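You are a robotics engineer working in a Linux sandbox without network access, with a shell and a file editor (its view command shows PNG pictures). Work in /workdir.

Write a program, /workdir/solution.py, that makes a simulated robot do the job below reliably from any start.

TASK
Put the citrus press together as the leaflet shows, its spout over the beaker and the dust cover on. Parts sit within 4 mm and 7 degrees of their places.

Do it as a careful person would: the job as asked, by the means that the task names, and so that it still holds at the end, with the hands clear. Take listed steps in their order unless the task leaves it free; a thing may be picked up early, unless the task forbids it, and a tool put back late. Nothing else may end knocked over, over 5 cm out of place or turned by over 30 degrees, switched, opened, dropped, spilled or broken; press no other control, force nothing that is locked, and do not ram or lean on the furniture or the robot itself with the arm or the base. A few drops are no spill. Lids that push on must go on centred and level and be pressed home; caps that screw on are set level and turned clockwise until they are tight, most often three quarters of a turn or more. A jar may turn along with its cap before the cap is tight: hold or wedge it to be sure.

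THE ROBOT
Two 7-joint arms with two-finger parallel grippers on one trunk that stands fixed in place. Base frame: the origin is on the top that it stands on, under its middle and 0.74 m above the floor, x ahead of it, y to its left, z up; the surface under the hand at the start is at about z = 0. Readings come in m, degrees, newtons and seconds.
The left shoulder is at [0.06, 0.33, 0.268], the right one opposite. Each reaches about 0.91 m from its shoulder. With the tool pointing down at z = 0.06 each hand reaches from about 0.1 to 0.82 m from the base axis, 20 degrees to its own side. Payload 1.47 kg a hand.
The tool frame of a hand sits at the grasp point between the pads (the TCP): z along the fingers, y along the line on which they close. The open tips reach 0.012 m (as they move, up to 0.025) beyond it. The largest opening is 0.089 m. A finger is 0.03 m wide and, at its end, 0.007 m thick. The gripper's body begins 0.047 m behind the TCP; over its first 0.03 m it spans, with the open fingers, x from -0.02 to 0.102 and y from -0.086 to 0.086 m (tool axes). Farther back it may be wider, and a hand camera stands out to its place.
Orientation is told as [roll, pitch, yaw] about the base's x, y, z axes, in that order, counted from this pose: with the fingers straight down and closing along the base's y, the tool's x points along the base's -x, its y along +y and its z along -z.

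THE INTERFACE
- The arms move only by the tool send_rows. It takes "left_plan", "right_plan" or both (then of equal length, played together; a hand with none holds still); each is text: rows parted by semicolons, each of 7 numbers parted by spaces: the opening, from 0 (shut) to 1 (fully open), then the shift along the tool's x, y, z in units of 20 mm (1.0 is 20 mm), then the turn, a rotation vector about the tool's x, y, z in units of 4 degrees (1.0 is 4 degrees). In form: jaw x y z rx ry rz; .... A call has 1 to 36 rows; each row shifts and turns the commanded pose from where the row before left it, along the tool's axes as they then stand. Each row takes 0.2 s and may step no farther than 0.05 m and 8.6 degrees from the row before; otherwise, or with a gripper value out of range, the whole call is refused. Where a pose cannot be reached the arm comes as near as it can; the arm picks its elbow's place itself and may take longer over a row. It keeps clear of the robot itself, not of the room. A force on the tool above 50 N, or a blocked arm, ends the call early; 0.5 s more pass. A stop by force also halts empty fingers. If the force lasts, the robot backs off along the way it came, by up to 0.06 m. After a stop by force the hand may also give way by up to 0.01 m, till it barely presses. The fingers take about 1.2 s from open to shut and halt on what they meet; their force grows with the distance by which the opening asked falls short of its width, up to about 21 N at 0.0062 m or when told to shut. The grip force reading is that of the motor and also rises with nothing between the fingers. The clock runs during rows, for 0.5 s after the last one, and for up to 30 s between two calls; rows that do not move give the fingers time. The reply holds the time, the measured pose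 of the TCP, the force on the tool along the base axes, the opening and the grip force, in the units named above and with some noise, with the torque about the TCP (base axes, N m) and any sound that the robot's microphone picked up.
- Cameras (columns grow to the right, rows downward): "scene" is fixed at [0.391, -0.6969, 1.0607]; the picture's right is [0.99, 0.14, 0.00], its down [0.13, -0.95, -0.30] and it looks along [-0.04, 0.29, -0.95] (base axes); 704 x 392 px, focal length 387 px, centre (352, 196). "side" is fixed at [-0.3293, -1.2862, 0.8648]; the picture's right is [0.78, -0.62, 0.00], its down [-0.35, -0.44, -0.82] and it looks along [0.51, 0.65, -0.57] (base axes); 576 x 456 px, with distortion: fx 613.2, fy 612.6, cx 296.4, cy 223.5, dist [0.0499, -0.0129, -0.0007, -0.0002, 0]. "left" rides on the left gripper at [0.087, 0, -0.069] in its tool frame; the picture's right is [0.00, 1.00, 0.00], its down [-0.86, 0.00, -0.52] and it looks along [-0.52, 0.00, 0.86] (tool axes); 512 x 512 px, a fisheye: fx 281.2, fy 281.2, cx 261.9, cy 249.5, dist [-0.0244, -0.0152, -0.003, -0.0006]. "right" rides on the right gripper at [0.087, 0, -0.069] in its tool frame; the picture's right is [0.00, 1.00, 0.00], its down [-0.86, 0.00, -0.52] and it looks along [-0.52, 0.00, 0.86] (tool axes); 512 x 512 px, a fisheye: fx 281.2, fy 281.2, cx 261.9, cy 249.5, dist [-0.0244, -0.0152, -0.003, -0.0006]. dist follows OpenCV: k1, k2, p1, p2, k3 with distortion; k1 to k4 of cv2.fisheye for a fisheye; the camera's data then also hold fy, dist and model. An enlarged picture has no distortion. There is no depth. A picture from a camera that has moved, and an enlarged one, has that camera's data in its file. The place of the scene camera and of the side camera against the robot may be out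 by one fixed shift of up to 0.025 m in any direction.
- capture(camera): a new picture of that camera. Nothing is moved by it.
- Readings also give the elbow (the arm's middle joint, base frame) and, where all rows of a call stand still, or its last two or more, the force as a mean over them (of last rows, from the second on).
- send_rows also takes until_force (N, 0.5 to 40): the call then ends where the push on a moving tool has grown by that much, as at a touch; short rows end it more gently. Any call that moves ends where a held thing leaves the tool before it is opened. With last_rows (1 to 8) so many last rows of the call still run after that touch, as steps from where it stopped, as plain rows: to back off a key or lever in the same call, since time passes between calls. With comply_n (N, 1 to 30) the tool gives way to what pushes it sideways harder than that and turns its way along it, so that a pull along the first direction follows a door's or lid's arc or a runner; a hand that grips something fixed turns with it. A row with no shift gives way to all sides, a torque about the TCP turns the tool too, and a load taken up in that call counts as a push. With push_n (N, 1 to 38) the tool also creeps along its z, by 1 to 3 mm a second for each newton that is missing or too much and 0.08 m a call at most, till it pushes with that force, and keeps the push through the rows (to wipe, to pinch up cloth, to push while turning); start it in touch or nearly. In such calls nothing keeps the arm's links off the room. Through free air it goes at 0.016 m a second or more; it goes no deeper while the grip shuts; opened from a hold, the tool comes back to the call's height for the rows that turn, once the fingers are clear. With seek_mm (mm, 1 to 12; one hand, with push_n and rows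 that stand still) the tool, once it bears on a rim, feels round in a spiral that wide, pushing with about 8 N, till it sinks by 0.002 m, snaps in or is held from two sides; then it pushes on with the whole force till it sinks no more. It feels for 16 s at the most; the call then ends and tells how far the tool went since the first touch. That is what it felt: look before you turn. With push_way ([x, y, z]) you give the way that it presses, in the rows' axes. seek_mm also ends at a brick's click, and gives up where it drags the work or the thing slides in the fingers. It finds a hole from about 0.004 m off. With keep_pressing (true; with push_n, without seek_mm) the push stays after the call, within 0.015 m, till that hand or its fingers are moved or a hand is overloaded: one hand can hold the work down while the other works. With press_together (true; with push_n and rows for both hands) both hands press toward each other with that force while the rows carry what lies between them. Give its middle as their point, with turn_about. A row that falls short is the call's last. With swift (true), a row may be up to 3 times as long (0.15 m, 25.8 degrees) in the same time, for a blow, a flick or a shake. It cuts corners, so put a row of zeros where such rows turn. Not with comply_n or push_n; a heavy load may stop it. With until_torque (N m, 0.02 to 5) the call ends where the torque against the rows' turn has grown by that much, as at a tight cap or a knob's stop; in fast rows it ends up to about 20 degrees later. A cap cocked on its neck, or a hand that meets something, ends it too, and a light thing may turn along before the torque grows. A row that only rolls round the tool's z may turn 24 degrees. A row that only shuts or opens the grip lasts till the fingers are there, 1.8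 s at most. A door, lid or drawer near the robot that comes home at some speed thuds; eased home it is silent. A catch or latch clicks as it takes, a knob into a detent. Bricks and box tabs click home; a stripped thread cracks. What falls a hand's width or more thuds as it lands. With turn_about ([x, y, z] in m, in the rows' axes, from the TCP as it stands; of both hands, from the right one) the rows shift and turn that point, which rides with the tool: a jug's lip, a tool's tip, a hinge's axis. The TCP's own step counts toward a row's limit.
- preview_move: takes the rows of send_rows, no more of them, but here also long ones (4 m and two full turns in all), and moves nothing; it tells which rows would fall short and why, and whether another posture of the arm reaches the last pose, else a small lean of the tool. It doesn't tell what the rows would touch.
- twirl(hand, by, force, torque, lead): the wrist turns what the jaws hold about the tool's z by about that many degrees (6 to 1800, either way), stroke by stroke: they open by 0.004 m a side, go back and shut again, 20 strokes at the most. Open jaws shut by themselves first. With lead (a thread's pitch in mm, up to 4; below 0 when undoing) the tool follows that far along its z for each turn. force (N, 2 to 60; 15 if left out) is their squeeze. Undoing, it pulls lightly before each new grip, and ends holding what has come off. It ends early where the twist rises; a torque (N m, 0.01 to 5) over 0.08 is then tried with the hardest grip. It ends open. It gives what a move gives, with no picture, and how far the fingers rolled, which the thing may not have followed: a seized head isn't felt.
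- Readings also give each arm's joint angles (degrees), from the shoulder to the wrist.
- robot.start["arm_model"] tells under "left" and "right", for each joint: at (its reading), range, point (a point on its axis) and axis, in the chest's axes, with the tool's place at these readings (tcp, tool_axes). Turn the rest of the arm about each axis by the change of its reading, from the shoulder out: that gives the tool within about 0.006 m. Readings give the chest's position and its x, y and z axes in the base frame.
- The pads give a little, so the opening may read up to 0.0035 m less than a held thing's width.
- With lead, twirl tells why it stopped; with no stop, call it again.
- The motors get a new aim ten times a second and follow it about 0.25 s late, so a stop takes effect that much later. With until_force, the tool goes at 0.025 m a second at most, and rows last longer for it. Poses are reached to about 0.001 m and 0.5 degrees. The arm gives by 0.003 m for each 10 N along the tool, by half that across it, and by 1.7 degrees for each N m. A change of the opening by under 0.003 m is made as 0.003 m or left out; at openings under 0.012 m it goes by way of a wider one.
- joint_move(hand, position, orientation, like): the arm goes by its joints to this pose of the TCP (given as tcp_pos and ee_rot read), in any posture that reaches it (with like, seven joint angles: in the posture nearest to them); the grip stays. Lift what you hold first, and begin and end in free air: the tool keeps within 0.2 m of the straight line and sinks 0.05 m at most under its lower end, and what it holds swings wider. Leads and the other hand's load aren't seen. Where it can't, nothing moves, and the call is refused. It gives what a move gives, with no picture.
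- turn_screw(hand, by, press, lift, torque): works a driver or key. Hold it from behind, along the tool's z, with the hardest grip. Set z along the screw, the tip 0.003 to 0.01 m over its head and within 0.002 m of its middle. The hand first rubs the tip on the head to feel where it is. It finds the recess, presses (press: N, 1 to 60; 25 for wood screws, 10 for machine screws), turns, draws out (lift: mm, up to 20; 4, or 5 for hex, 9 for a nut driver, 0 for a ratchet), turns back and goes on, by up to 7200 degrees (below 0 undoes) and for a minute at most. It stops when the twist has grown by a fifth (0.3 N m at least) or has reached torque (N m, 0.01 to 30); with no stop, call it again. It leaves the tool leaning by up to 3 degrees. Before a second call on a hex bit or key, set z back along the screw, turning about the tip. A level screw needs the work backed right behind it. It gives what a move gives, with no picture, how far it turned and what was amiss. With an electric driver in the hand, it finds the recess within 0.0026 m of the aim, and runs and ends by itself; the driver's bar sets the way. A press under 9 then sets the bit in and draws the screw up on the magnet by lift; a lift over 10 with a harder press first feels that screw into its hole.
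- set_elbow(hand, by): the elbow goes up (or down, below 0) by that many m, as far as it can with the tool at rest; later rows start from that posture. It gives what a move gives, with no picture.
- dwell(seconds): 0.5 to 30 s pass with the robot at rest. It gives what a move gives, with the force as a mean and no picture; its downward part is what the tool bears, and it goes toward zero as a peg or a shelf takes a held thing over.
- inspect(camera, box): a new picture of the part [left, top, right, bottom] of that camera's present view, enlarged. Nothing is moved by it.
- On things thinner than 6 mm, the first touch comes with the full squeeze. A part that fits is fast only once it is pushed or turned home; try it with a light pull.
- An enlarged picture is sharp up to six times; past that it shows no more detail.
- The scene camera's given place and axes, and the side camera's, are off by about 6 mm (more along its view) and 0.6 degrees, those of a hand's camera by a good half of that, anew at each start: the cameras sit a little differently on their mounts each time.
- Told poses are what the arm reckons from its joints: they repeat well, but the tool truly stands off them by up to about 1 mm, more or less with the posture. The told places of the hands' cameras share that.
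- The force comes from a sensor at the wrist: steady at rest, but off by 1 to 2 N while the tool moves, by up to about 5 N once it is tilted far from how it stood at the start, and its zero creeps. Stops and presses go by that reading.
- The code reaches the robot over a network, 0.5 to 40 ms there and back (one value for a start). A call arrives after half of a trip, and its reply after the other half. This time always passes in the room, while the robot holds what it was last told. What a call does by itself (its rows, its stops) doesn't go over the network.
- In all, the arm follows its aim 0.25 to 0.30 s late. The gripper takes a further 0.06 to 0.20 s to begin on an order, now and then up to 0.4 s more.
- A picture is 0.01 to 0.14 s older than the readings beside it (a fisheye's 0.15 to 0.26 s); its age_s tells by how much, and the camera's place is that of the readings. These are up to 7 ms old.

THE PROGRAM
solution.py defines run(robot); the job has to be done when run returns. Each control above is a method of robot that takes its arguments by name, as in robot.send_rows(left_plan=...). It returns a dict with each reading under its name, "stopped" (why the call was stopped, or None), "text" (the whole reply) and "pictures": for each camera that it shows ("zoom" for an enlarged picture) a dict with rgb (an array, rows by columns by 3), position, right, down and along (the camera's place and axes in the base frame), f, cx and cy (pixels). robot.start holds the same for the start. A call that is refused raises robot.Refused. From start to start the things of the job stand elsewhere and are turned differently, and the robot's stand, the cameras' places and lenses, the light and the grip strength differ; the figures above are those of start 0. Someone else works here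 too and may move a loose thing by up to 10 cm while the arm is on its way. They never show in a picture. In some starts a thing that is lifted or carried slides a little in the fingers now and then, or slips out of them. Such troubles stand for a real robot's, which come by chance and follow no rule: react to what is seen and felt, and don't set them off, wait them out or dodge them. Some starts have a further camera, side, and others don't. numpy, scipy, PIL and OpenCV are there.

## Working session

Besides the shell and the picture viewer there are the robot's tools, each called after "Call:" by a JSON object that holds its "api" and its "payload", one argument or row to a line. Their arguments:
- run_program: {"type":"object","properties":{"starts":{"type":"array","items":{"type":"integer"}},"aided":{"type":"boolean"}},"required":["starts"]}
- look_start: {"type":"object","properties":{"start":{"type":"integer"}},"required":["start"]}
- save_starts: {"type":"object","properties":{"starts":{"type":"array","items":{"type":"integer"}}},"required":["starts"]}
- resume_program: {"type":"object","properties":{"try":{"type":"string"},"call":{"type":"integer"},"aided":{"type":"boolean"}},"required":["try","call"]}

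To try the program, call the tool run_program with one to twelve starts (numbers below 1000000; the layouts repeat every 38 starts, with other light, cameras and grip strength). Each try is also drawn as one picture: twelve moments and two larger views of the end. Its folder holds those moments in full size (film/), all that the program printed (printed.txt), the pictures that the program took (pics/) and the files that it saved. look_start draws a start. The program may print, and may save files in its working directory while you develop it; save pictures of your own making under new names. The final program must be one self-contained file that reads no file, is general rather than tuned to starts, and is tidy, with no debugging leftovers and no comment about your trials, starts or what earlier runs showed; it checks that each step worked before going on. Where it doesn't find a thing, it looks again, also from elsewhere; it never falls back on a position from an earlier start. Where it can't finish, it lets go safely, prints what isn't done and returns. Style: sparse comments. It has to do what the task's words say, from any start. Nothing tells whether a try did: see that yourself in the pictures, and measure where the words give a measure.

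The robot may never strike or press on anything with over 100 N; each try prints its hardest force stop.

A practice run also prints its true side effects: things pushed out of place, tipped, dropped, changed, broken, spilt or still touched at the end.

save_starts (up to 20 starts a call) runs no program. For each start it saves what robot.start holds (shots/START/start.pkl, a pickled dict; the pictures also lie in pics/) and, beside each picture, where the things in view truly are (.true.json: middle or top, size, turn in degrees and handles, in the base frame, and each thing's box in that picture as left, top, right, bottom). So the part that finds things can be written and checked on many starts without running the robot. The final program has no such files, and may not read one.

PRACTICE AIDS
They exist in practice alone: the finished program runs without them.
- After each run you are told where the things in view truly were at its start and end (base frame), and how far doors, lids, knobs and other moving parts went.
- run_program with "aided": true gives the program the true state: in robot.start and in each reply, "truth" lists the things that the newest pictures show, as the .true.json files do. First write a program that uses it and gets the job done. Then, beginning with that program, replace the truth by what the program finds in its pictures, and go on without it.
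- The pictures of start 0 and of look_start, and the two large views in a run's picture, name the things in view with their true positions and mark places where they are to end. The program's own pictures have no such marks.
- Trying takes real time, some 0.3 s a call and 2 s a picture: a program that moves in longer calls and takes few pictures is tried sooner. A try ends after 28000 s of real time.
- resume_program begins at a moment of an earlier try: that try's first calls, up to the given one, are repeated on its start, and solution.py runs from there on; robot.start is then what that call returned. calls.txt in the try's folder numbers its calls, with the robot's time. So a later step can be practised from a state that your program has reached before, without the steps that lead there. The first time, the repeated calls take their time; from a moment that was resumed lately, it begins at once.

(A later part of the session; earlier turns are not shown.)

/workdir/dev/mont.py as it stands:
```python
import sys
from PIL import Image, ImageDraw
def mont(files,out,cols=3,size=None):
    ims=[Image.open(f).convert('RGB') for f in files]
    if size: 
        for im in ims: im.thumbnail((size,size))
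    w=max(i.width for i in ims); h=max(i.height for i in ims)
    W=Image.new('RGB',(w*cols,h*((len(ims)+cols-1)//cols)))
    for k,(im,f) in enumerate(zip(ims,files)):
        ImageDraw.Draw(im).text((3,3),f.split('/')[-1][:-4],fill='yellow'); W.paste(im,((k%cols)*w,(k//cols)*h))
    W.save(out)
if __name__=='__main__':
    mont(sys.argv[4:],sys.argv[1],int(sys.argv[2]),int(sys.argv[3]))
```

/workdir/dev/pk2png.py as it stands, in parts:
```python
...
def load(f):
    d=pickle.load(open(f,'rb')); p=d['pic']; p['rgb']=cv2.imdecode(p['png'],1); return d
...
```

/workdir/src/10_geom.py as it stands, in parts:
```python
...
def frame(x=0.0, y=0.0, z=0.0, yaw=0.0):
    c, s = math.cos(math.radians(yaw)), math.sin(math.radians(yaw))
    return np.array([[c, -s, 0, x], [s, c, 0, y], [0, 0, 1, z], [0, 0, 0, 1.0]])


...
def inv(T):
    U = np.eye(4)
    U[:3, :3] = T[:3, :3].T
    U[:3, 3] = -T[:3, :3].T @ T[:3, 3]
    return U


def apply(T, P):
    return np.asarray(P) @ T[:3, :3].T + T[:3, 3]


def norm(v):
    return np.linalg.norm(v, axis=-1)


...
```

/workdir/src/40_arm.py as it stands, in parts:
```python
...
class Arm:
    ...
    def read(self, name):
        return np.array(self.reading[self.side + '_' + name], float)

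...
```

View /workdir/tmp/a.png

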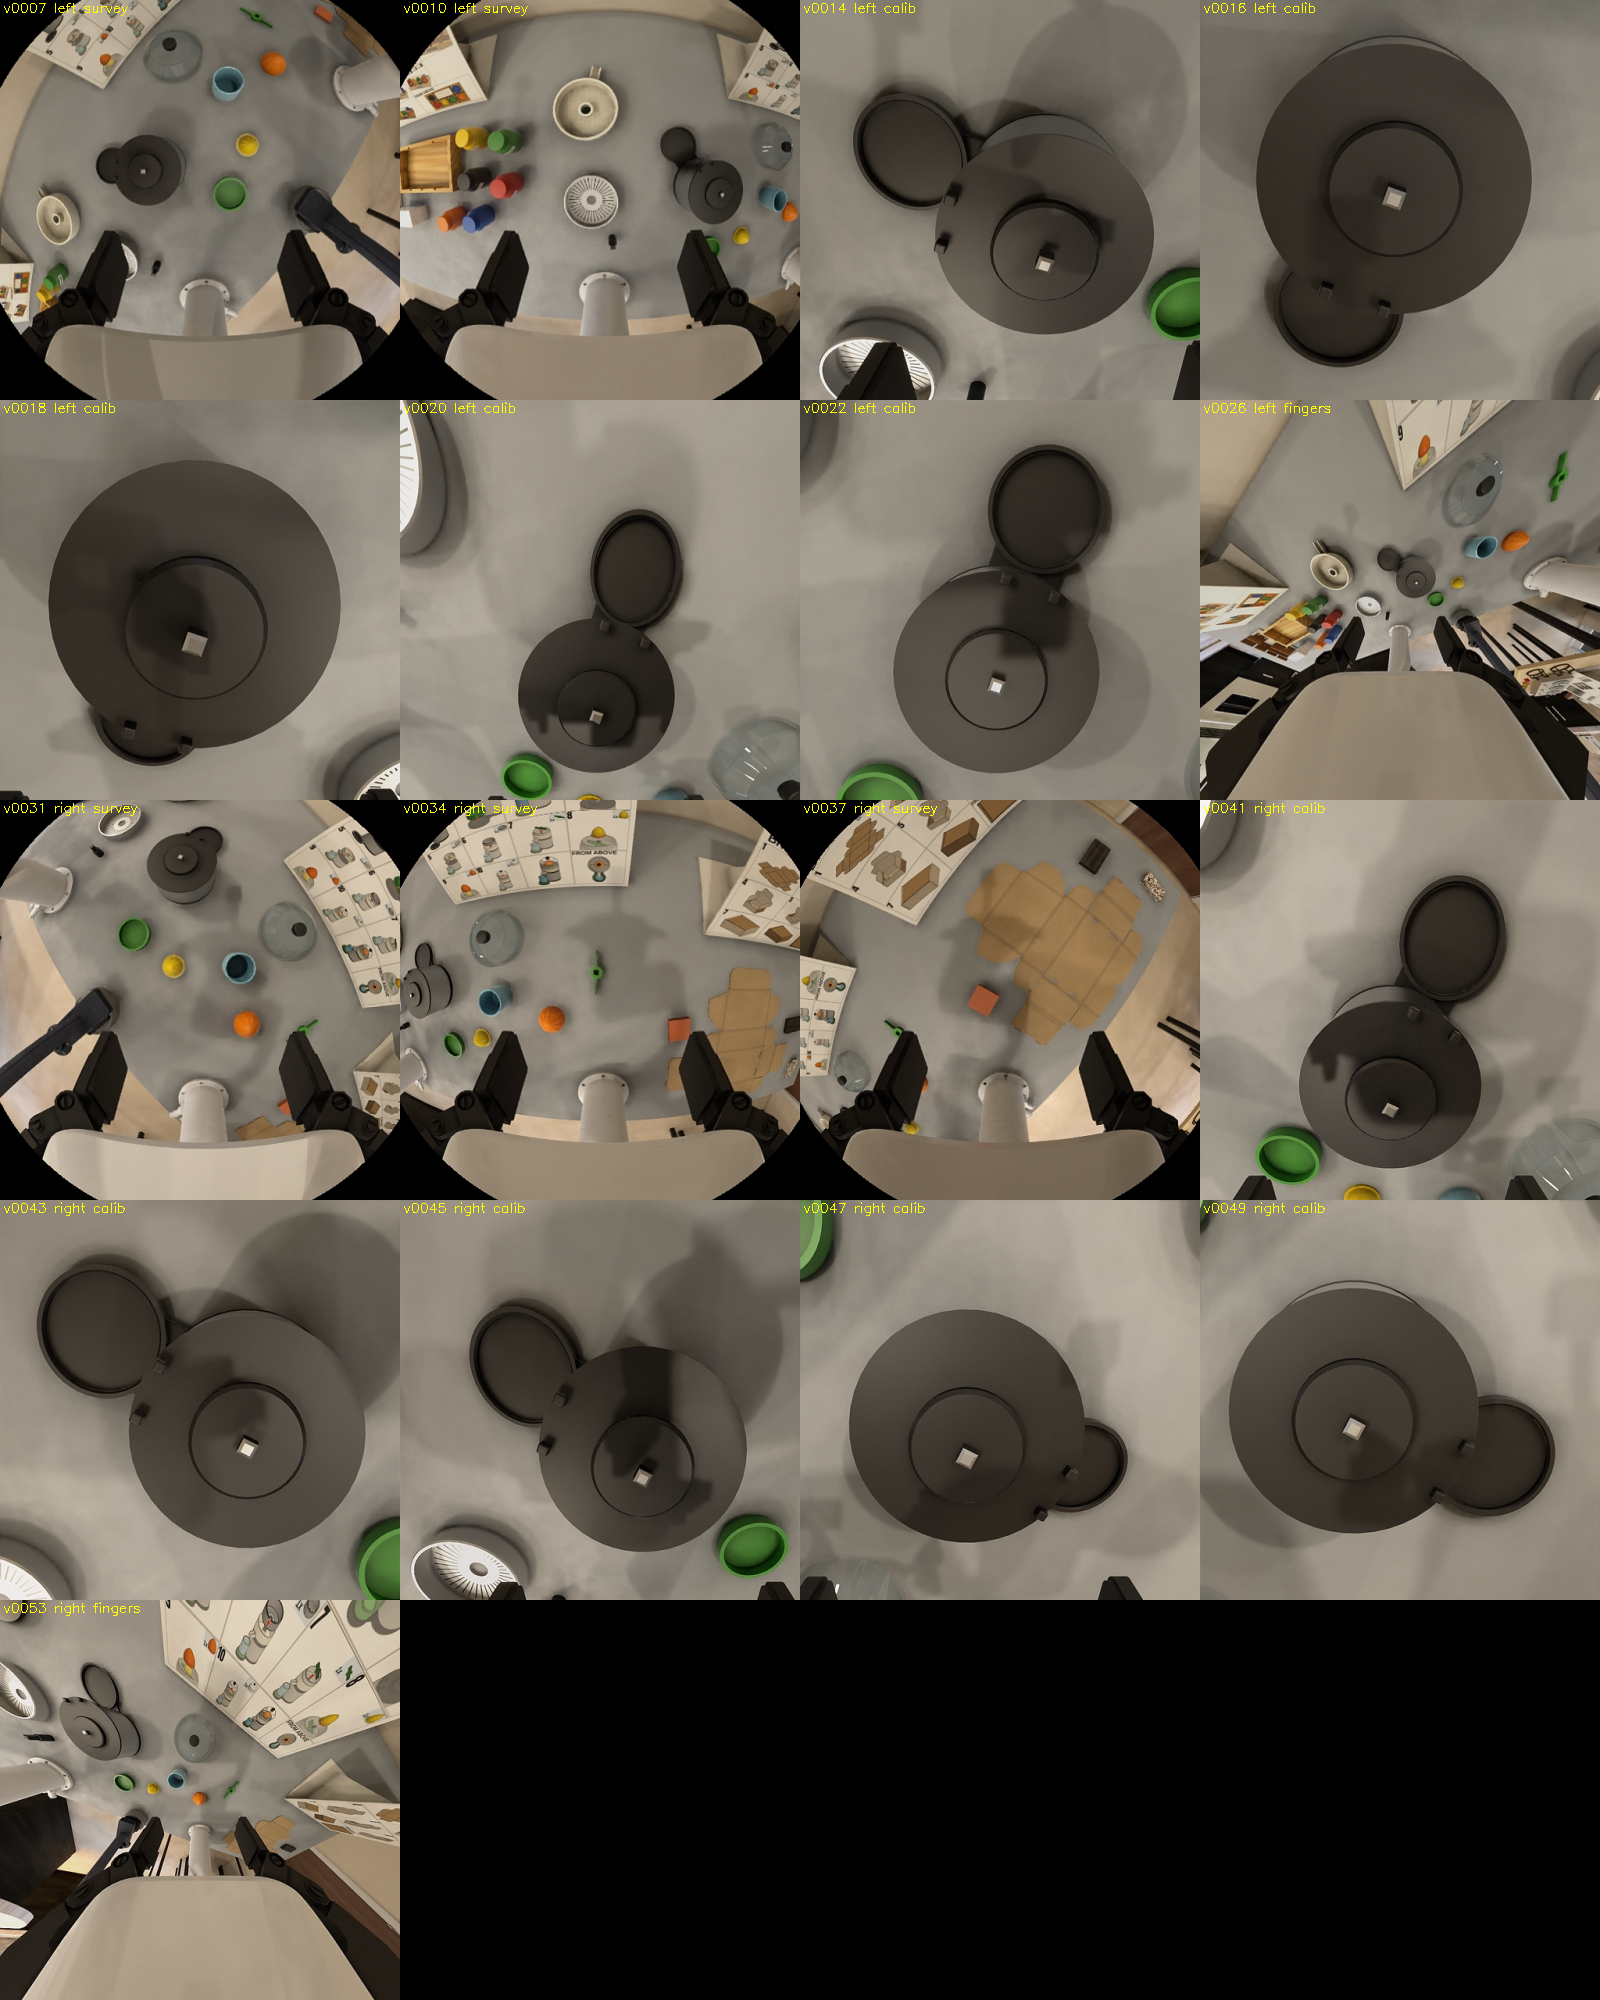

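View /workdir/start0/pics/000_scene.png

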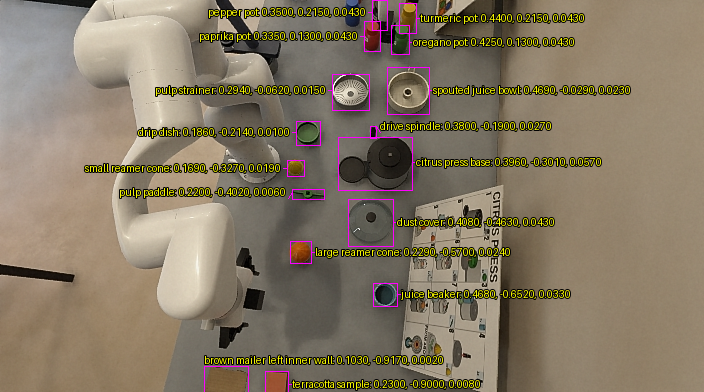

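```bash
cd /workdir && ls runs/002_start0 runs/002_start0/pics runs/003_start0 runs/003_start0/pics runs/004_start12 runs/005_start18 runs/006_start9 tmp | head -250 | column -c 200; cat runs/007_start5/calls.txt | head -20; cat shots/0/pics/000_scene.true.json | head -c 2500
```

```text
1 1.2 s send_rows
2 2.6 s send_rows
3 6.2 s joint_move
4 7.0 s send_rows
5 10.2 s joint_move
6 11.0 s send_rows
7 11.0 s capture
8 13.1 s joint_move
9 14.6 s send_rows
10 14.6 s capture
11 16.8 s joint_move
12 18.4 s send_rows
13 20.2 s send_rows
14 20.2 s inspect
15 23.6 s send_rows
16 23.6 s inspect
17 25.4 s send_rows
18 25.4 s inspect
19 31.9 s send_rows
20 31.9 s inspect
{"time_s": 0.0, "things": [{"name": "citrus press base", "centre": [0.396, -0.301, 0.057], "size": [0.124, 0.204, 0.113], "yaw": -81.0, "tilt": 0, "foot_top_z": [0.0, 0.113], "box": [338, 137, 412, 190]}, {"name": "drip dish", "centre": [0.186, -0.214, 0.01], "size": [0.07, 0.07, 0.019], "yaw": -125.0, "tilt": 0, "foot_top_z": [0.0, 0.019], "box": [296, 121, 320, 145]}, {"name": "juice beaker", "centre": [0.468, -0.652, 0.033], "size": [0.057, 0.056, 0.066], "yaw": 21.0, "tilt": 0, "foot_top_z": [0.0, 0.066], "box": [373, 283, 397, 306]}, {"name": "drive spindle", "centre": [0.38, -0.19, 0.027], "size": [0.018, 0.018, 0.053], "yaw": -73.0, "tilt": 0, "foot_top_z": [0.0, 0.053], "box": [370, 126, 376, 138]}, {"name": "spouted juice bowl", "centre": [0.469, -0.029, 0.023], "size": [0.124, 0.162, 0.045], "yaw": 177.0, "tilt": 0, "foot_top_z": [0.0, 0.045], "box": [387, 67, 429, 114]}, {"name": "pulp strainer", "centre": [0.294, -0.062, 0.015], "size": [0.112, 0.112, 0.03], "yaw": -29.0, "tilt": 0, "foot_top_z": [0.0, 0.03], "box": [332, 74, 369, 110]}, {"name": "pulp paddle", "centre": [0.22, -0.402, 0.006], "size": [0.092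, 0.026, 0.012], "yaw": -179.0, "tilt": 0, "foot_top_z": [0.0, 0.012], "box": [292, 189, 324, 199]}, {"name": "small reamer cone", "centre": [0.169, -0.327, 0.019], "size": [0.048, 0.048, 0.038], "yaw": -138.0, "tilt": 0, "foot_top_z": [0.0, 0.038], "box": [287, 160, 304, 176]}, {"name": "large reamer cone", "centre": [0.229, -0.57, 0.024], "size": [0.057, 0.057, 0.048], "yaw": 174.0, "tilt": 0, "foot_top_z": [0.0, 0.048], "box": [290, 241, 311, 263]}, {"name": "dust cover", "centre": [0.408, -0.463, 0.043], "size": [0.123, 0.123, 0.086], "yaw": -98.0, "tilt": 0, "foot_top_z": [0.0, 0.086], "box": [348, 199, 393, 246]}, {"name": "oregano pot", "centre": [0.425, 0.13, 0.043], "size": [0.05, 0.05, 0.086], "yaw": -85.0, "tilt": 0, "foot_top_z": [0.0, 0.086], "box": [391, 25, 409, 54]}, {"name": "paprika pot", "centre": [0.335, 0.13, 0.043], "size": [0.05, 0.05, 0.086], "yaw": -82.0, "tilt": 0, "foot_top_z": [0.0, 0.086], "box": [364, 21, 380, 51]}, {"name": "terracotta sample", "centre": [0.23, -0.9, 0.008], "size": [0.05, 0.05, 0.016], "yaw": -85.0, "tilt": 0, "foot_top_z": [0.0, 0.016], "box": [265, 371, 288, 392]}, {"name": "brown mailer left inner wall", "centre": [0.103, -0.917, 0.002], "handles": [[0.103, -0.896, 0.002]], "moves": "turns", "axis": [1.0, 0.0, 0.0], "pivot": [0.103, -0.946, 0.002], "now": 0.0, "shut_open": [90.0, 0.0], "boxbash: column: command not found
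```

```bash
cd /workdir && for d in runs/002_start0 runs/003_start0 runs/004_start12 runs/005_start18 runs/006_start9 tmp; do echo "== $d"; ls $d | tr '\n' ' '; echo; done; ls runs/002_start0/pics runs/003_start0/pics | tr '\n' ' '
```

```text
== runs/002_start0
calls.txt film film.png pics printed.txt solution.py 
== runs/003_start0
calls.txt film film.png leaf.pkl leaf.png lf00.pkl lf00.png lf01.pkl lf01.png lf02.pkl lf02.png lf10.pkl lf10.png lf11.pkl lf11.png lf12.pkl lf12.png lf20.pkl lf20.png lf21.pkl lf21.png lf22.pkl lf22.png pics printed.txt side0.pkl side0.png side1.pkl side1.png side2.pkl side2.png side3.pkl side3.png side4.pkl side4.png side5.pkl side5.png solution.py 
== runs/004_start12
ba0.pkl ba0.png ba1.pkl ba1.png ba2.pkl ba2.png be0.pkl be0.png be1.pkl be1.png be2.pkl be2.png bo0.pkl bo0.png bo1.pkl bo1.png bo2.pkl bo2.png bt0.pkl bt0.png bt1.pkl bt1.png bt2.pkl bt2.png calls.txt co0.pkl co0.png co1.pkl co1.png co2.pkl co2.png di0.pkl di0.png di1.pkl di1.png di2.pkl di2.png film film.png lc0.pkl lc0.png lc1.pkl lc1.png lc2.pkl lc2.png pa0.pkl pa0.png pa1.pkl pa1.png pa2.pkl pa2.png pics printed.txt sc0.pkl sc0.png sc1.pkl sc1.png sc2.pkl sc2.png solution.py sp0.pkl sp0.png sp1.pkl sp1.png sp2.pkl sp2.png st0.pkl st0.png st1.pkl st1.png st2.pkl st2.png tr0.pkl tr0.png tr1.pkl tr1.png tr2.pkl tr2.png 
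== runs/005_start18
bo_own.pkl bo_own.png bo_u0.pkl bo_u0.png bo_u1.pkl bo_u1.png calls.txt co_own.pkl co_own.png co_u0.pkl co_u0.png co_u1.pkl co_u1.png film film.png g0.pkl g0.png g1.pkl g1.png g2.pkl g2.png g3.pkl g3.png g4.pkl g4.png g5.pkl g5.png lc_own.pkl lc_own.png lc_u0.pkl lc_u0.png lc_u1.pkl lc_u1.png own0.pkl own0.png own1.pkl own1.png own2.pkl own2.png own3.pkl own3.png own4.pkl own4.png pics printed.txt sc_own.pkl sc_own.png sc_u0.pkl sc_u0.png sc_u1.pkl sc_u1.png solution.py sp_own.pkl sp_own.png sp_u0.pkl sp_u0.png sp_u1.pkl sp_u1.png 
== runs/006_start9
calls.txt film film.png pics printed.txt solution.py 
== tmp
a.png fit_ba.png fit_be.png fit_bo.png fit_cg.png fit_di.png fit_lc.png fit_pa.png fit_sc.png fit_sp.png fit_st.png m.png m2.png m3.png m4.png sc0.png sc1.png sc2.png 
runs/002_start0/pics: 000_left.json 000_left.png 000_right.json 000_right.png 000_scene.json 000_scene.png 000_side.json 000_side.png 001_zoom.json 001_zoom.png 002_zoom.json 002_zoom.png 003_zoom.json 003_zoom.png 004_zoom.json 004_zoom.png 005_zoom.json 005_zoom.png  runs/003_start0/pics: 000_left.json 000_left.png 000_right.json 000_right.png 000_scene.json 000_scene.png 000_side.json 000_side.png 001_zoom.json 001_zoom.png 002_zoom.json 002_zoom.png 003_zoom.json 003_zoom.png 004_zoom.json 004_zoom.png 005_zoom.json 005_zoom.png 006_zoom.json 006_zoom.png 008_right.json 008_right.png 009_zoom.json 009_zoom.png 010_zoom.json 010_zoom.png 011_zoom.json 011_zoom.png 012_zoom.json 012_zoom.png 013_zoom.json 013_zoom.png 014_zoom.json 014_zoom.png 015_zoom.json 015_zoom.png 016_zoom.json 016_zoom.png 017_zoom.json 017_zoom.png 
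```

```bash
cd /workdir && python dev/mont.py tmp/a.png 3 512 runs/003_start0/lf*.png; python dev/mont.py tmp/b.png 4 420 runs/005_start18/*_own.png runs/005_start18/own?.png runs/005_start18/g[0-5].png
```

```text
(no output)
```

View /workdir/tmp/a.png

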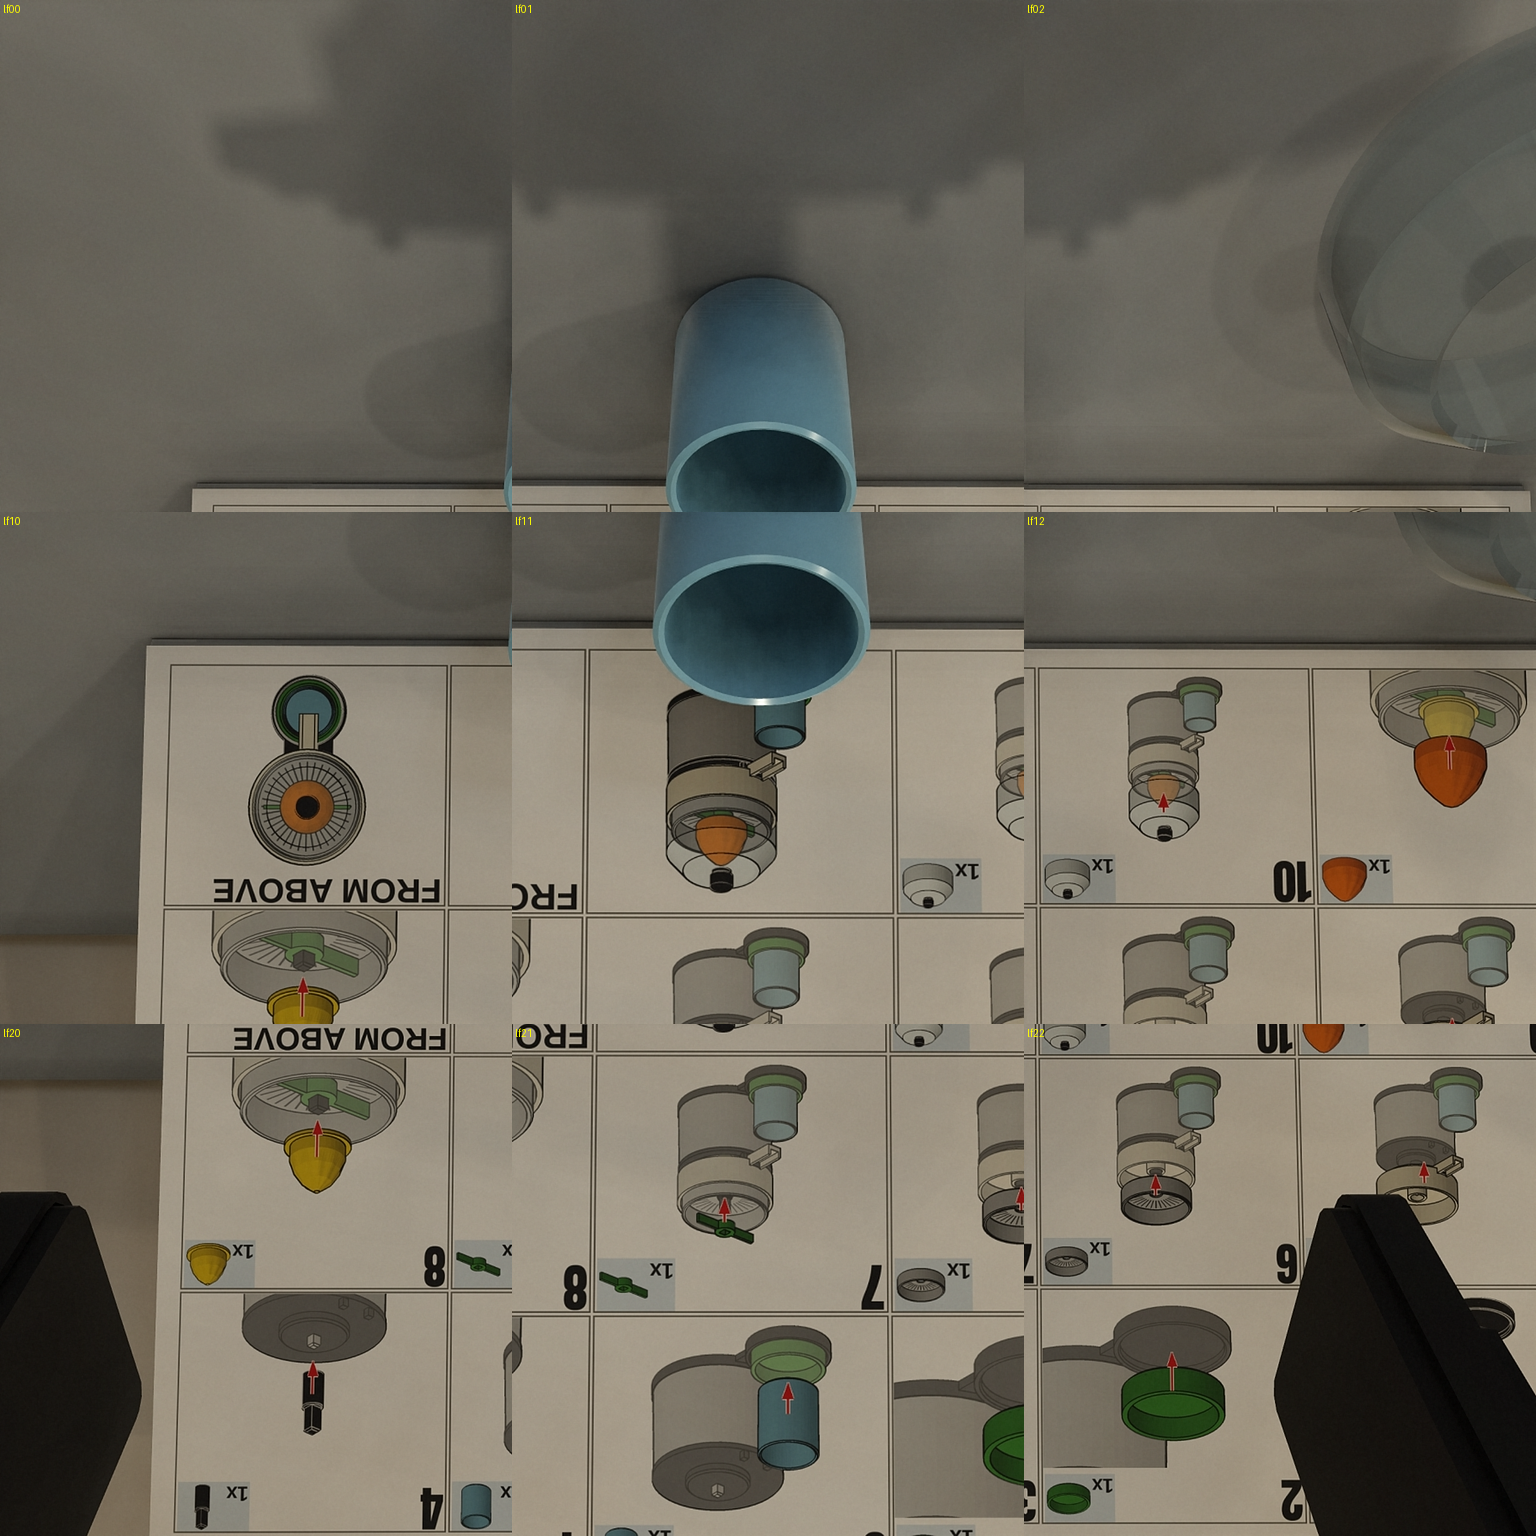

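View /workdir/tmp/b.png

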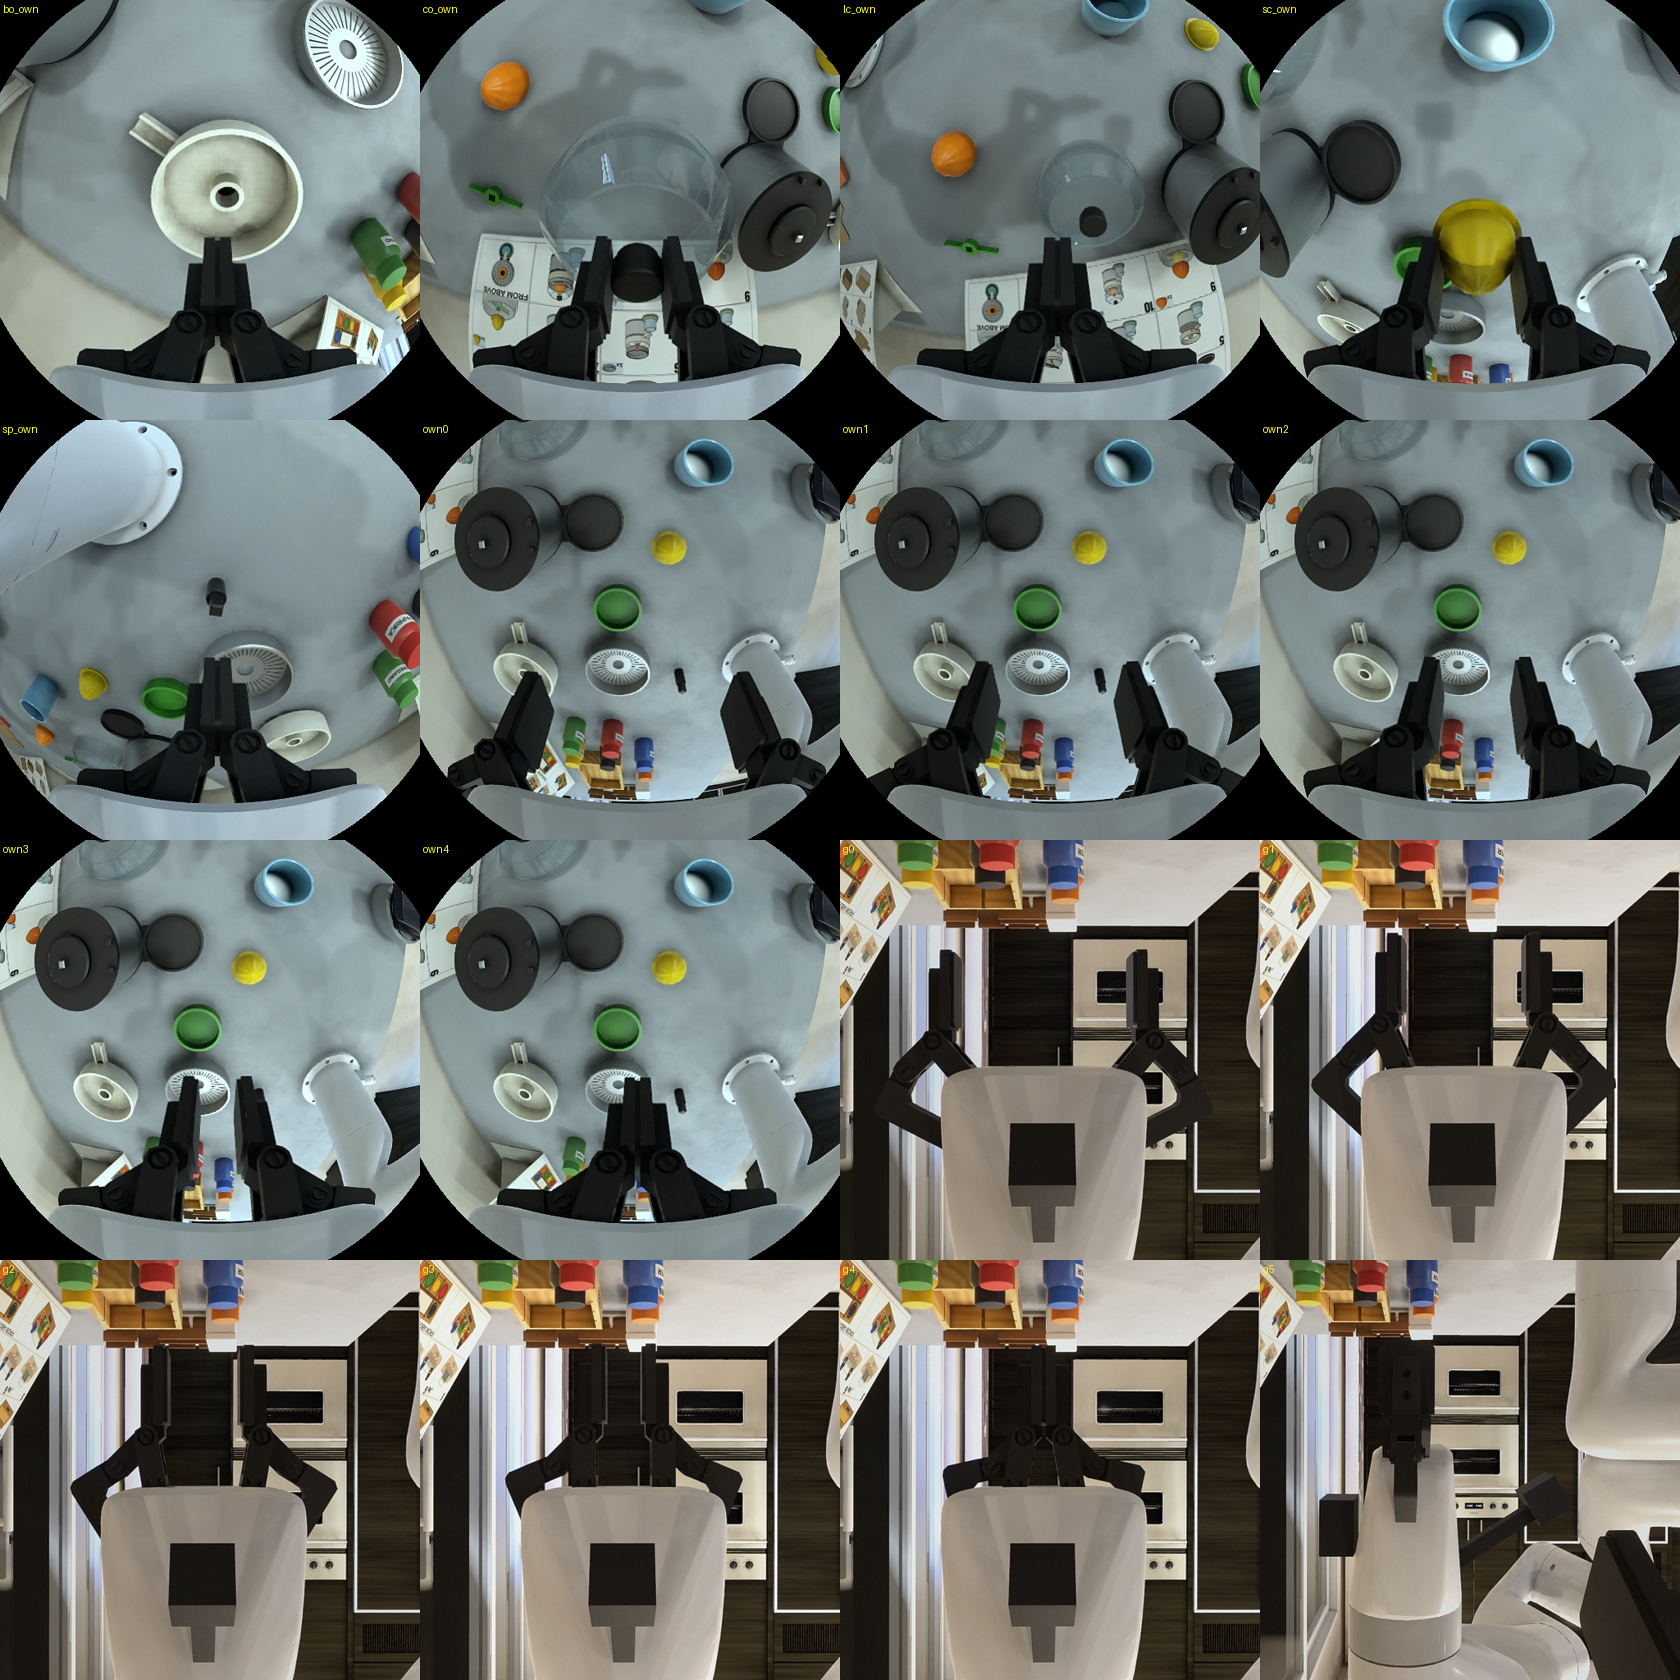

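```bash
cd /workdir && cat > dev/lay.py <<'E'
import json,glob,pickle
exec(open('src/10_geom.py').read())
N={'citrus press base':'base','drip dish':'dish','juice beaker':'beaker','drive spindle':'spindle','spouted juice bowl':'bowl','pulp strainer':'strainer','pulp paddle':'paddle','small reamer cone':'small cone','large reamer cone':'large cone','dust cover':'cover'}
def truth(s):
    T={}
    for f in glob.glob('shots/%d/pics/*.true.json'%s):
        for t in json.load(open(f))['things']: T[t['name']]=t
    return T
def pose(t):
    T=frame(*t['centre'][:2],0,t['yaw'])
    return T@frame(0,{'citrus press base':.04,'spouted juice bowl':.019}.get(t['name'],0))
if __name__=='__main__':
  S=np.array([[.06,.33],[.06,-.33]])
  for s in range(20):
    T=truth(s); o=[]
    for n,k in N.items():
        if n not in T: o.append(k+':?'); continue
        p=pose(T[n]); r=norm(S-p[:2,3])
        if k=='base': o.append('base(%.2f,%.2f) L%.2f R%.2f tray L%.2f R%.2f'%(*p[:2,3],*r,*norm(S-(p@frame(0,-.102))[:2,3])))
        elif r.min()<.21: o.append('%s %.2f/%.2f'%(k,r.min(),r.max()))
    pots=[t for n,t in T.items() if n.endswith('pot')]
    d=min([(norm(np.array(t['centre'][:2])-pose(T[n])[:2,3]).round(3),N[n]) for t in pots for n in N if n in T] or [(9,'')])
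    L=T.get('leaflet'); dl=''
    if L:
        F=inv(frame(*L['centre'][:2],0,L['yaw'])); q=[(apply(F,pose(T[n])[:3,3]),N[n]) for n in N if n in T]
        dl=sorted([(round(float(-p[1]-.0965),3),k) for p,k in q if abs(p[0])<.28])[:2]
    print(s,'; '.join(o),'| pot',float(d[0]),d[1],'| leaf',dl)
  a=pickle.load(open('shots/3/start.pkl','rb'))['arm_model']; print(a)
  print(sorted({n for s in range(20) for n in truth(s)}))
E
python dev/lay.py
```

```text
0 base(0.44,-0.29) L0.73 R0.38 tray L0.70 R0.28; dish 0.17/0.56; paddle 0.18/0.75; small cone 0.11/0.67 | pot 0.183 bowl | leaf 
1 base(0.43,0.09) L0.44 R0.56 tray L0.35 R0.51; strainer 0.16/0.71 | pot 9.0  | leaf [(0.099, 'cover'), (0.116, 'base')]
2 base(0.54,0.08) L0.54 R0.63 tray L0.63 R0.71; strainer 0.15/0.53; large cone 0.12/0.57 | pot 9.0  | leaf [(0.129, 'cover'), (0.154, 'small cone')]
3 base(0.42,0.03) L0.47 R0.51 tray L0.39 R0.45; dish 0.20/0.50; strainer 0.16/0.64; small cone 0.15/0.55 | pot 9.0  | leaf [(0.042, 'spindle'), (0.103, 'beaker')]
4 base(0.41,0.04) L0.46 R0.51 tray L0.39 R0.44; dish 0.20/0.52 | pot 0.13 bowl | leaf [(0.088, 'cover'), (0.097, 'beaker')]
5 base(0.33,0.12) L0.34 R0.52 tray L0.39 R0.61; spindle 0.15/0.66 | pot 9.0  | leaf [(0.103, 'cover'), (0.183, 'paddle')]
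6 base(0.44,-0.13) L0.60 R0.43 tray L0.52 R0.48 | pot 9.0  | leaf [(0.084, 'base'), (0.12, 'large cone')]
7 base(0.49,0.05) L0.51 R0.57 tray L0.42 R0.52; strainer 0.18/0.62; paddle 0.18/0.59 | pot 0.174 bowl | leaf [(0.1, 'cover'), (0.118, 'beaker')]
8 base(0.17,-0.03) L0.38 R0.32 tray L0.28 R0.42; dish 0.15/0.56; small cone 0.19/0.52; large cone 0.18/0.62 | pot 0.165 strainer | leaf [(0.17, 'cover'), (0.175, 'spindle')]
9 base(0.43,-0.01) L0.51 R0.49 tray L0.44 R0.42; strainer 0.19/0.54; paddle 0.18/0.49 | pot 9.0  | leaf [(0.1, 'large cone'), (0.113, 'cover')]
10 base(0.41,-0.00) L0.49 R0.48 tray L0.42 R0.41; small cone 0.15/0.64 | pot 9.0  | leaf [(0.102, 'cover'), (0.222, 'beaker')]
11 base(0.41,0.01) L0.48 R0.49 tray L0.41 R0.42; beaker 0.16/0.50; spindle 0.10/0.58; large cone 0.18/0.63 | pot 0.145 strainer | leaf [(0.102, 'base'), (0.123, 'cover')]
12 base(0.42,0.11) L0.42 R0.57 tray L0.34 R0.51; spindle 0.19/0.57; small cone 0.17/0.61 | pot 9.0  | leaf [(0.102, 'beaker'), (0.109, 'cover')]
13 base(0.31,-0.36) L0.73 R0.25 tray L0.78 R0.35; spindle 0.18/0.62; paddle 0.14/0.74 | pot 0.129 strainer | leaf 
14 base(0.52,-0.22) L0.71 R0.47 tray L0.66 R0.37; dish 0.19/0.48; small cone 0.15/0.75 | pot 0.191 bowl | leaf 
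15 base(0.55,0.05) L0.57 R0.62 tray L0.47 R0.55; large cone 0.18/0.58 | pot 0.133 strainer | leaf [(0.104, 'cover'), (0.162, 'small cone')]
16 base(0.42,-0.29) L0.72 R0.36 tray L0.70 R0.26; dish 0.11/0.67; small cone 0.19/0.79 | pot 0.15 bowl | leaf 
17 base(0.42,-0.09) L0.55 R0.43 tray L0.50 R0.34; large cone 0.20/0.46 | pot 0.189 strainer | leaf [(0.074, 'beaker'), (0.1, 'cover')]
18 base(0.44,0.09) L0.45 R0.57 tray L0.36 R0.51; spindle 0.14/0.70 | pot 9.0  | leaf [(0.071, 'paddle'), (0.083, 'base')]
19 base(0.46,0.06) L0.49 R0.56 tray L0.41 R0.49; paddle 0.20/0.59 | pot 9.0  | leaf [(0.066, 'beaker'), (0.086, 'cover')]
{'left': {'at': [39.79, -11.93, -1.27, 105.7, -0.26, 86.21, -141.45], 'range': [[-175.0, 175.0], [-116.0, 118.0], [-175.0, 175.0], [-3.0, 181.0], [-175.0, 175.0], [-95.0, 178.0], [-175.0, 175.0]], 'point': [[0.06, 0.33, 0.0], [0.06, 0.33, 0.0], [0.0135, 0.3688, 0.2867], [0.0537, 0.3368, 0.2976], [0.3251, 0.1209, 0.3524], [0.3251, 0.1209, 0.3524], [0.3845, 0.0734, 0.2554]], 'axis': [[0.0, 0.0, -1.0], [0.64, 0.7684, 0.0], [0.1589, -0.1323, -0.9784], [0.6232, 0.7821, -0.0046], [-0.7802, 0.6221, 0.0657], [0.6234, 0.7819, -0.0001], [-0.0003, 0.0004, 1.0]], 'slides': [False, False, False, False, False, False, False], 'tcp': [0.3846, 0.0734, 0.1056], 'tool_axes': [[-1.0, 0.0003, -0.0003], [0.0003, 1.0, -0.0004], [0.0003, -0.0004, -1.0]]}, 'right': {'at': [77.33, -38.0, -46.23, 127.71, -26.7, 81.63, -137.89], 'range': [[-175.0, 175.0], [-116.0, 118.0], [-175.0, 175.0], [-3.0, 181.0], [-175.0, 175.0], [-95.0, 178.0], [-175.0, 175.0]], 'point': [[0.06, -0.33, 0.0], [0.06, -0.33, 0.0], [0.0204, -0.506, 0.2309], [0.0637, -0.4864, 0.2533], [0.3461, -0.2785, 0.2721], [0.3461, -0.2785, 0.2721], [0.4025, -0.2275, 0.1751]], 'axis': [[0.0, 0.0, 1.0], [-0.9756, 0.2193, 0.0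], [-0.135, -0.6006, 0.7881], [-0.55, 0.707, 0.4446], [0.7346, 0.6628, -0.1452], [-0.6699, 0.7425, 0.0001], [0.0002, 0.0003, -1.0]], 'slides': [False, False, False, False, False, False, False], 'tcp': [0.4026, -0.2275, 0.0253], 'tool_axes': [[-1.0, 0.0009, -0.0002], [0.0009, 1.0, 0.0003], [0.0002, 0.0003, -1.0]]}}
['brown mailer left front ear', 'brown mailer left inner wall', 'brown mailer left outer wall', 'brown mailer left wall top', 'citrus press base', 'drip dish', 'drive spindle', 'dust cover', 'juice beaker', 'juniper pot', 'large reamer cone', 'leaflet', 'oregano pot', 'paprika pot', 'pepper pot', 'pulp paddle', 'pulp strainer', 'small reamer cone', 'spouted juice bowl', 'terracotta sample', 'turmeric pot']
```

```bash
cd /workdir && python - <<'E'
import pickle,numpy as np
for s in range(20):
    a=pickle.load(open('shots/%d/start.pkl'%s,'rb'))
    print(s,*[ (np.round(a[k+'_tcp_pos'],2).tolist(),np.round(a[k+'_ee_rot']).tolist(),np.round(a[k+'_joint angles']).astype(int).tolist()) for k in('left','right')],list(a['pictures']), a['arm_model']['left']['point'][0])
print([k for k in a])
E
python dev/mont.py tmp/a.png 3 512 runs/003_start0/side?.png
```

```text
0 ([0.39, -0.04, 0.31], [0.0, 0.0, 0.0], [44, 3, 4, 100, 0, 76, -131]) ([0.19, -0.71, 0.3], [-0.0, 0.0, 0.0], [-71, -15, -1, 121, 0, 74, 108]) ['scene', 'right', 'left', 'side'] [0.06, 0.33, 0.0]
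1 ([0.35, 0.17, 0.37], [0.0, 0.0, 0.0], [61, -30, -23, 118, -11, 90, -139]) ([0.36, -0.15, 0.32], [0.0, 0.0, 0.0], [62, -27, -24, 125, -11, 80, -138]) ['scene', 'right', 'left', 'side'] [0.06, 0.33, 0.0]
2 ([0.38, 0.08, 0.34], [0.0, 0.0, 0.0], [42, -14, -4, 114, -1, 80, -141]) ([0.32, -0.22, 0.36], [-0.0, 0.0, 0.0], [61, -42, -24, 127, -16, 92, -138]) ['scene', 'right', 'left', 'side'] [0.06, 0.33, 0.0]
3 ([0.38, 0.07, 0.37], [0.0, 0.0, 0.0], [40, -12, -1, 106, 0, 86, -142]) ([0.4, -0.23, 0.29], [0.0, 0.0, -0.0], [77, -38, -46, 128, -27, 82, -138]) ['scene', 'right', 'left', 'side'] [0.06, 0.33, 0.0]
4 ([0.36, 0.16, 0.34], [0.0, -0.0, -0.0], [62, -30, -24, 124, -12, 84, -138]) ([0.41, -0.2, 0.3], [0.0, -0.0, -0.0], [80, -33, -48, 123, -24, 81, -138]) ['scene', 'right', 'left', 'side'] [0.06, 0.33, 0.0]
5 ([0.37, 0.13, 0.37], [-0.0, 0.0, 0.0], [60, -23, -22, 114, -8, 88, -139]) ([0.37, -0.14, 0.34], [0.0, 0.0, 0.0], [61, -24, -22, 120, -9, 82, -139]) ['scene', 'right', 'left', 'side'] [0.06, 0.33, 0.0]
6 ([0.38, 0.08, 0.38], [0.0, 0.0, 0.0], [42, -14, -4, 107, -1, 87, -142]) ([0.34, -0.19, 0.38], [0.0, 0.0, 0.0], [64, -35, -25, 119, -14, 93, -138]) ['scene', 'right', 'left', 'side'] [0.06, 0.33, 0.0]
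7 ([0.38, 0.1, 0.31], [-0.0, 0.0, 0.0], [49, -17, -12, 121, -3, 76, -141]) ([0.35, -0.18, 0.36], [0.0, 0.0, -0.0], [62, -33, -25, 123, -13, 88, -138]) ['scene', 'right', 'left', 'side'] [0.06, 0.33, 0.0]
8 ([0.37, 0.12, 0.32], [0.0, 0.0, -0.0], [51, -20, -14, 122, -5, 78, -141]) ([0.34, -0.2, 0.35], [-0.0, 0.0, 0.0], [63, -37, -25, 126, -15, 89, -138]) ['scene', 'right', 'left', 'side'] [0.06, 0.33, 0.0]
9 ([0.39, 0.07, 0.36], [0.0, 0.0, 0.0], [40, -12, -1, 108, 0, 83, -141]) ([0.39, -0.25, 0.3], [0.0, 0.0, -0.0], [74, -43, -44, 129, -28, 86, -138]) ['scene', 'right', 'left', 'side'] [0.06, 0.33, 0.0]
10 ([0.32, 0.04, 0.39], [0.0, 0.0, 0.0], [38, -17, 8, 108, 2, 89, -134]) ([0.4, -0.24, 0.33], [0.0, 0.0, 0.0], [76, -39, -43, 123, -26, 88, -139]) ['scene', 'right', 'left', 'side'] [0.06, 0.33, 0.0]
11 ([0.38, 0.11, 0.34], [0.0, 0.0, 0.0], [39, -18, -3, 117, -1, 82, -144]) ([0.42, -0.2, 0.3], [0.0, -0.0, 0.0], [80, -33, -48, 124, -24, 80, -138]) ['scene', 'right', 'left', 'side'] [0.06, 0.33, 0.0]
12 ([0.36, 0.16, 0.33], [0.0, 0.0, 0.0], [63, -30, -25, 125, -12, 82, -138]) ([0.44, -0.13, 0.29], [-0.0, 0.0, 0.0], [53, -10, -23, 116, -4, 73, -149]) ['scene', 'right', 'left', 'side'] [0.06, 0.33, 0.0]
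13 ([0.46, -0.02, 0.34], [0.0, 0.0, 0.0], [31, 11, 11, 84, -2, 85, -138]) ([0.07, -0.73, 0.3], [0.0, 0.0, 0.0], [-80, -15, -8, 121, -2, 75, 93]) ['scene', 'right', 'left', 'side'] [0.06, 0.33, 0.0]
14 ([0.38, -0.07, 0.31], [-0.0, -0.0, 0.0], [47, 7, 4, 95, -1, 78, -128]) ([0.07, -0.73, 0.29], [0.0, 0.0, 0.0], [-88, -15, -1, 123, 0, 72, 91]) ['scene', 'right', 'left', 'side'] [0.06, 0.33, 0.0]
15 ([0.42, 0.19, 0.3], [0.0, 0.0, 0.0], [39, -19, -15, 123, -5, 76, -155]) ([0.44, -0.15, 0.29], [0.0, 0.0, 0.0], [83, -20, -50, 118, -16, 75, -141]) ['scene', 'right', 'left', 'side'] [0.06, 0.33, 0.0]
16 ([0.46, -0.0, 0.33], [0.0, 0.0, 0.0], [31, 9, 10, 90, -1, 81, -139]) ([0.07, -0.73, 0.34], [0.0, 0.0, 0.0], [-88, -15, -1, 114, 0, 81, 91]) ['scene', 'right', 'left', 'side'] [0.06, 0.33, 0.0]
17 ([0.5, 0.02, 0.29], [0.0, 0.0, -0.0], [17, 13, 22, 91, -5, 77, -141]) ([0.34, -0.32, 0.35], [0.0, 0.0, 0.0], [65, -54, -35, 128, -28, 100, -142]) ['scene', 'right', 'left', 'side'] [0.06, 0.33, 0.0]
18 ([0.44, 0.16, 0.29], [0.0, 0.0, 0.0], [69, -16, -39, 120, -11, 73, -146]) ([0.44, -0.14, 0.28], [0.0, 0.0, 0.0], [60, -11, -30, 118, -6, 72, -148]) ['scene', 'right', 'left', 'side'] [0.06, 0.33, 0.0]
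19 ([0.39, 0.06, 0.33], [0.0, 0.0, 0.0], [40, -11, -1, 112, 0, 79, -141]) ([0.37, -0.27, 0.35], [0.0, 0.0, -0.0], [73, -46, -39, 123, -27, 95, -139]) ['scene', 'right', 'left', 'side'] [0.06, 0.33, 0.0]
['stopped', 'text', 't', 'left_tcp_pos', 'left_ee_rot', 'left_ft_force', 'left_wrist_torque', 'left_gripper_width', 'left_grip_force', 'left_joint angles', 'left_elbow', 'right_tcp_pos', 'right_ee_rot', 'right_ft_force', 'right_wrist_torque', 'right_gripper_width', 'right_grip_force', 'right_joint angles', 'right_elbow', 'chest position', 'chest axes', 'pictures', 'arm_model']
```

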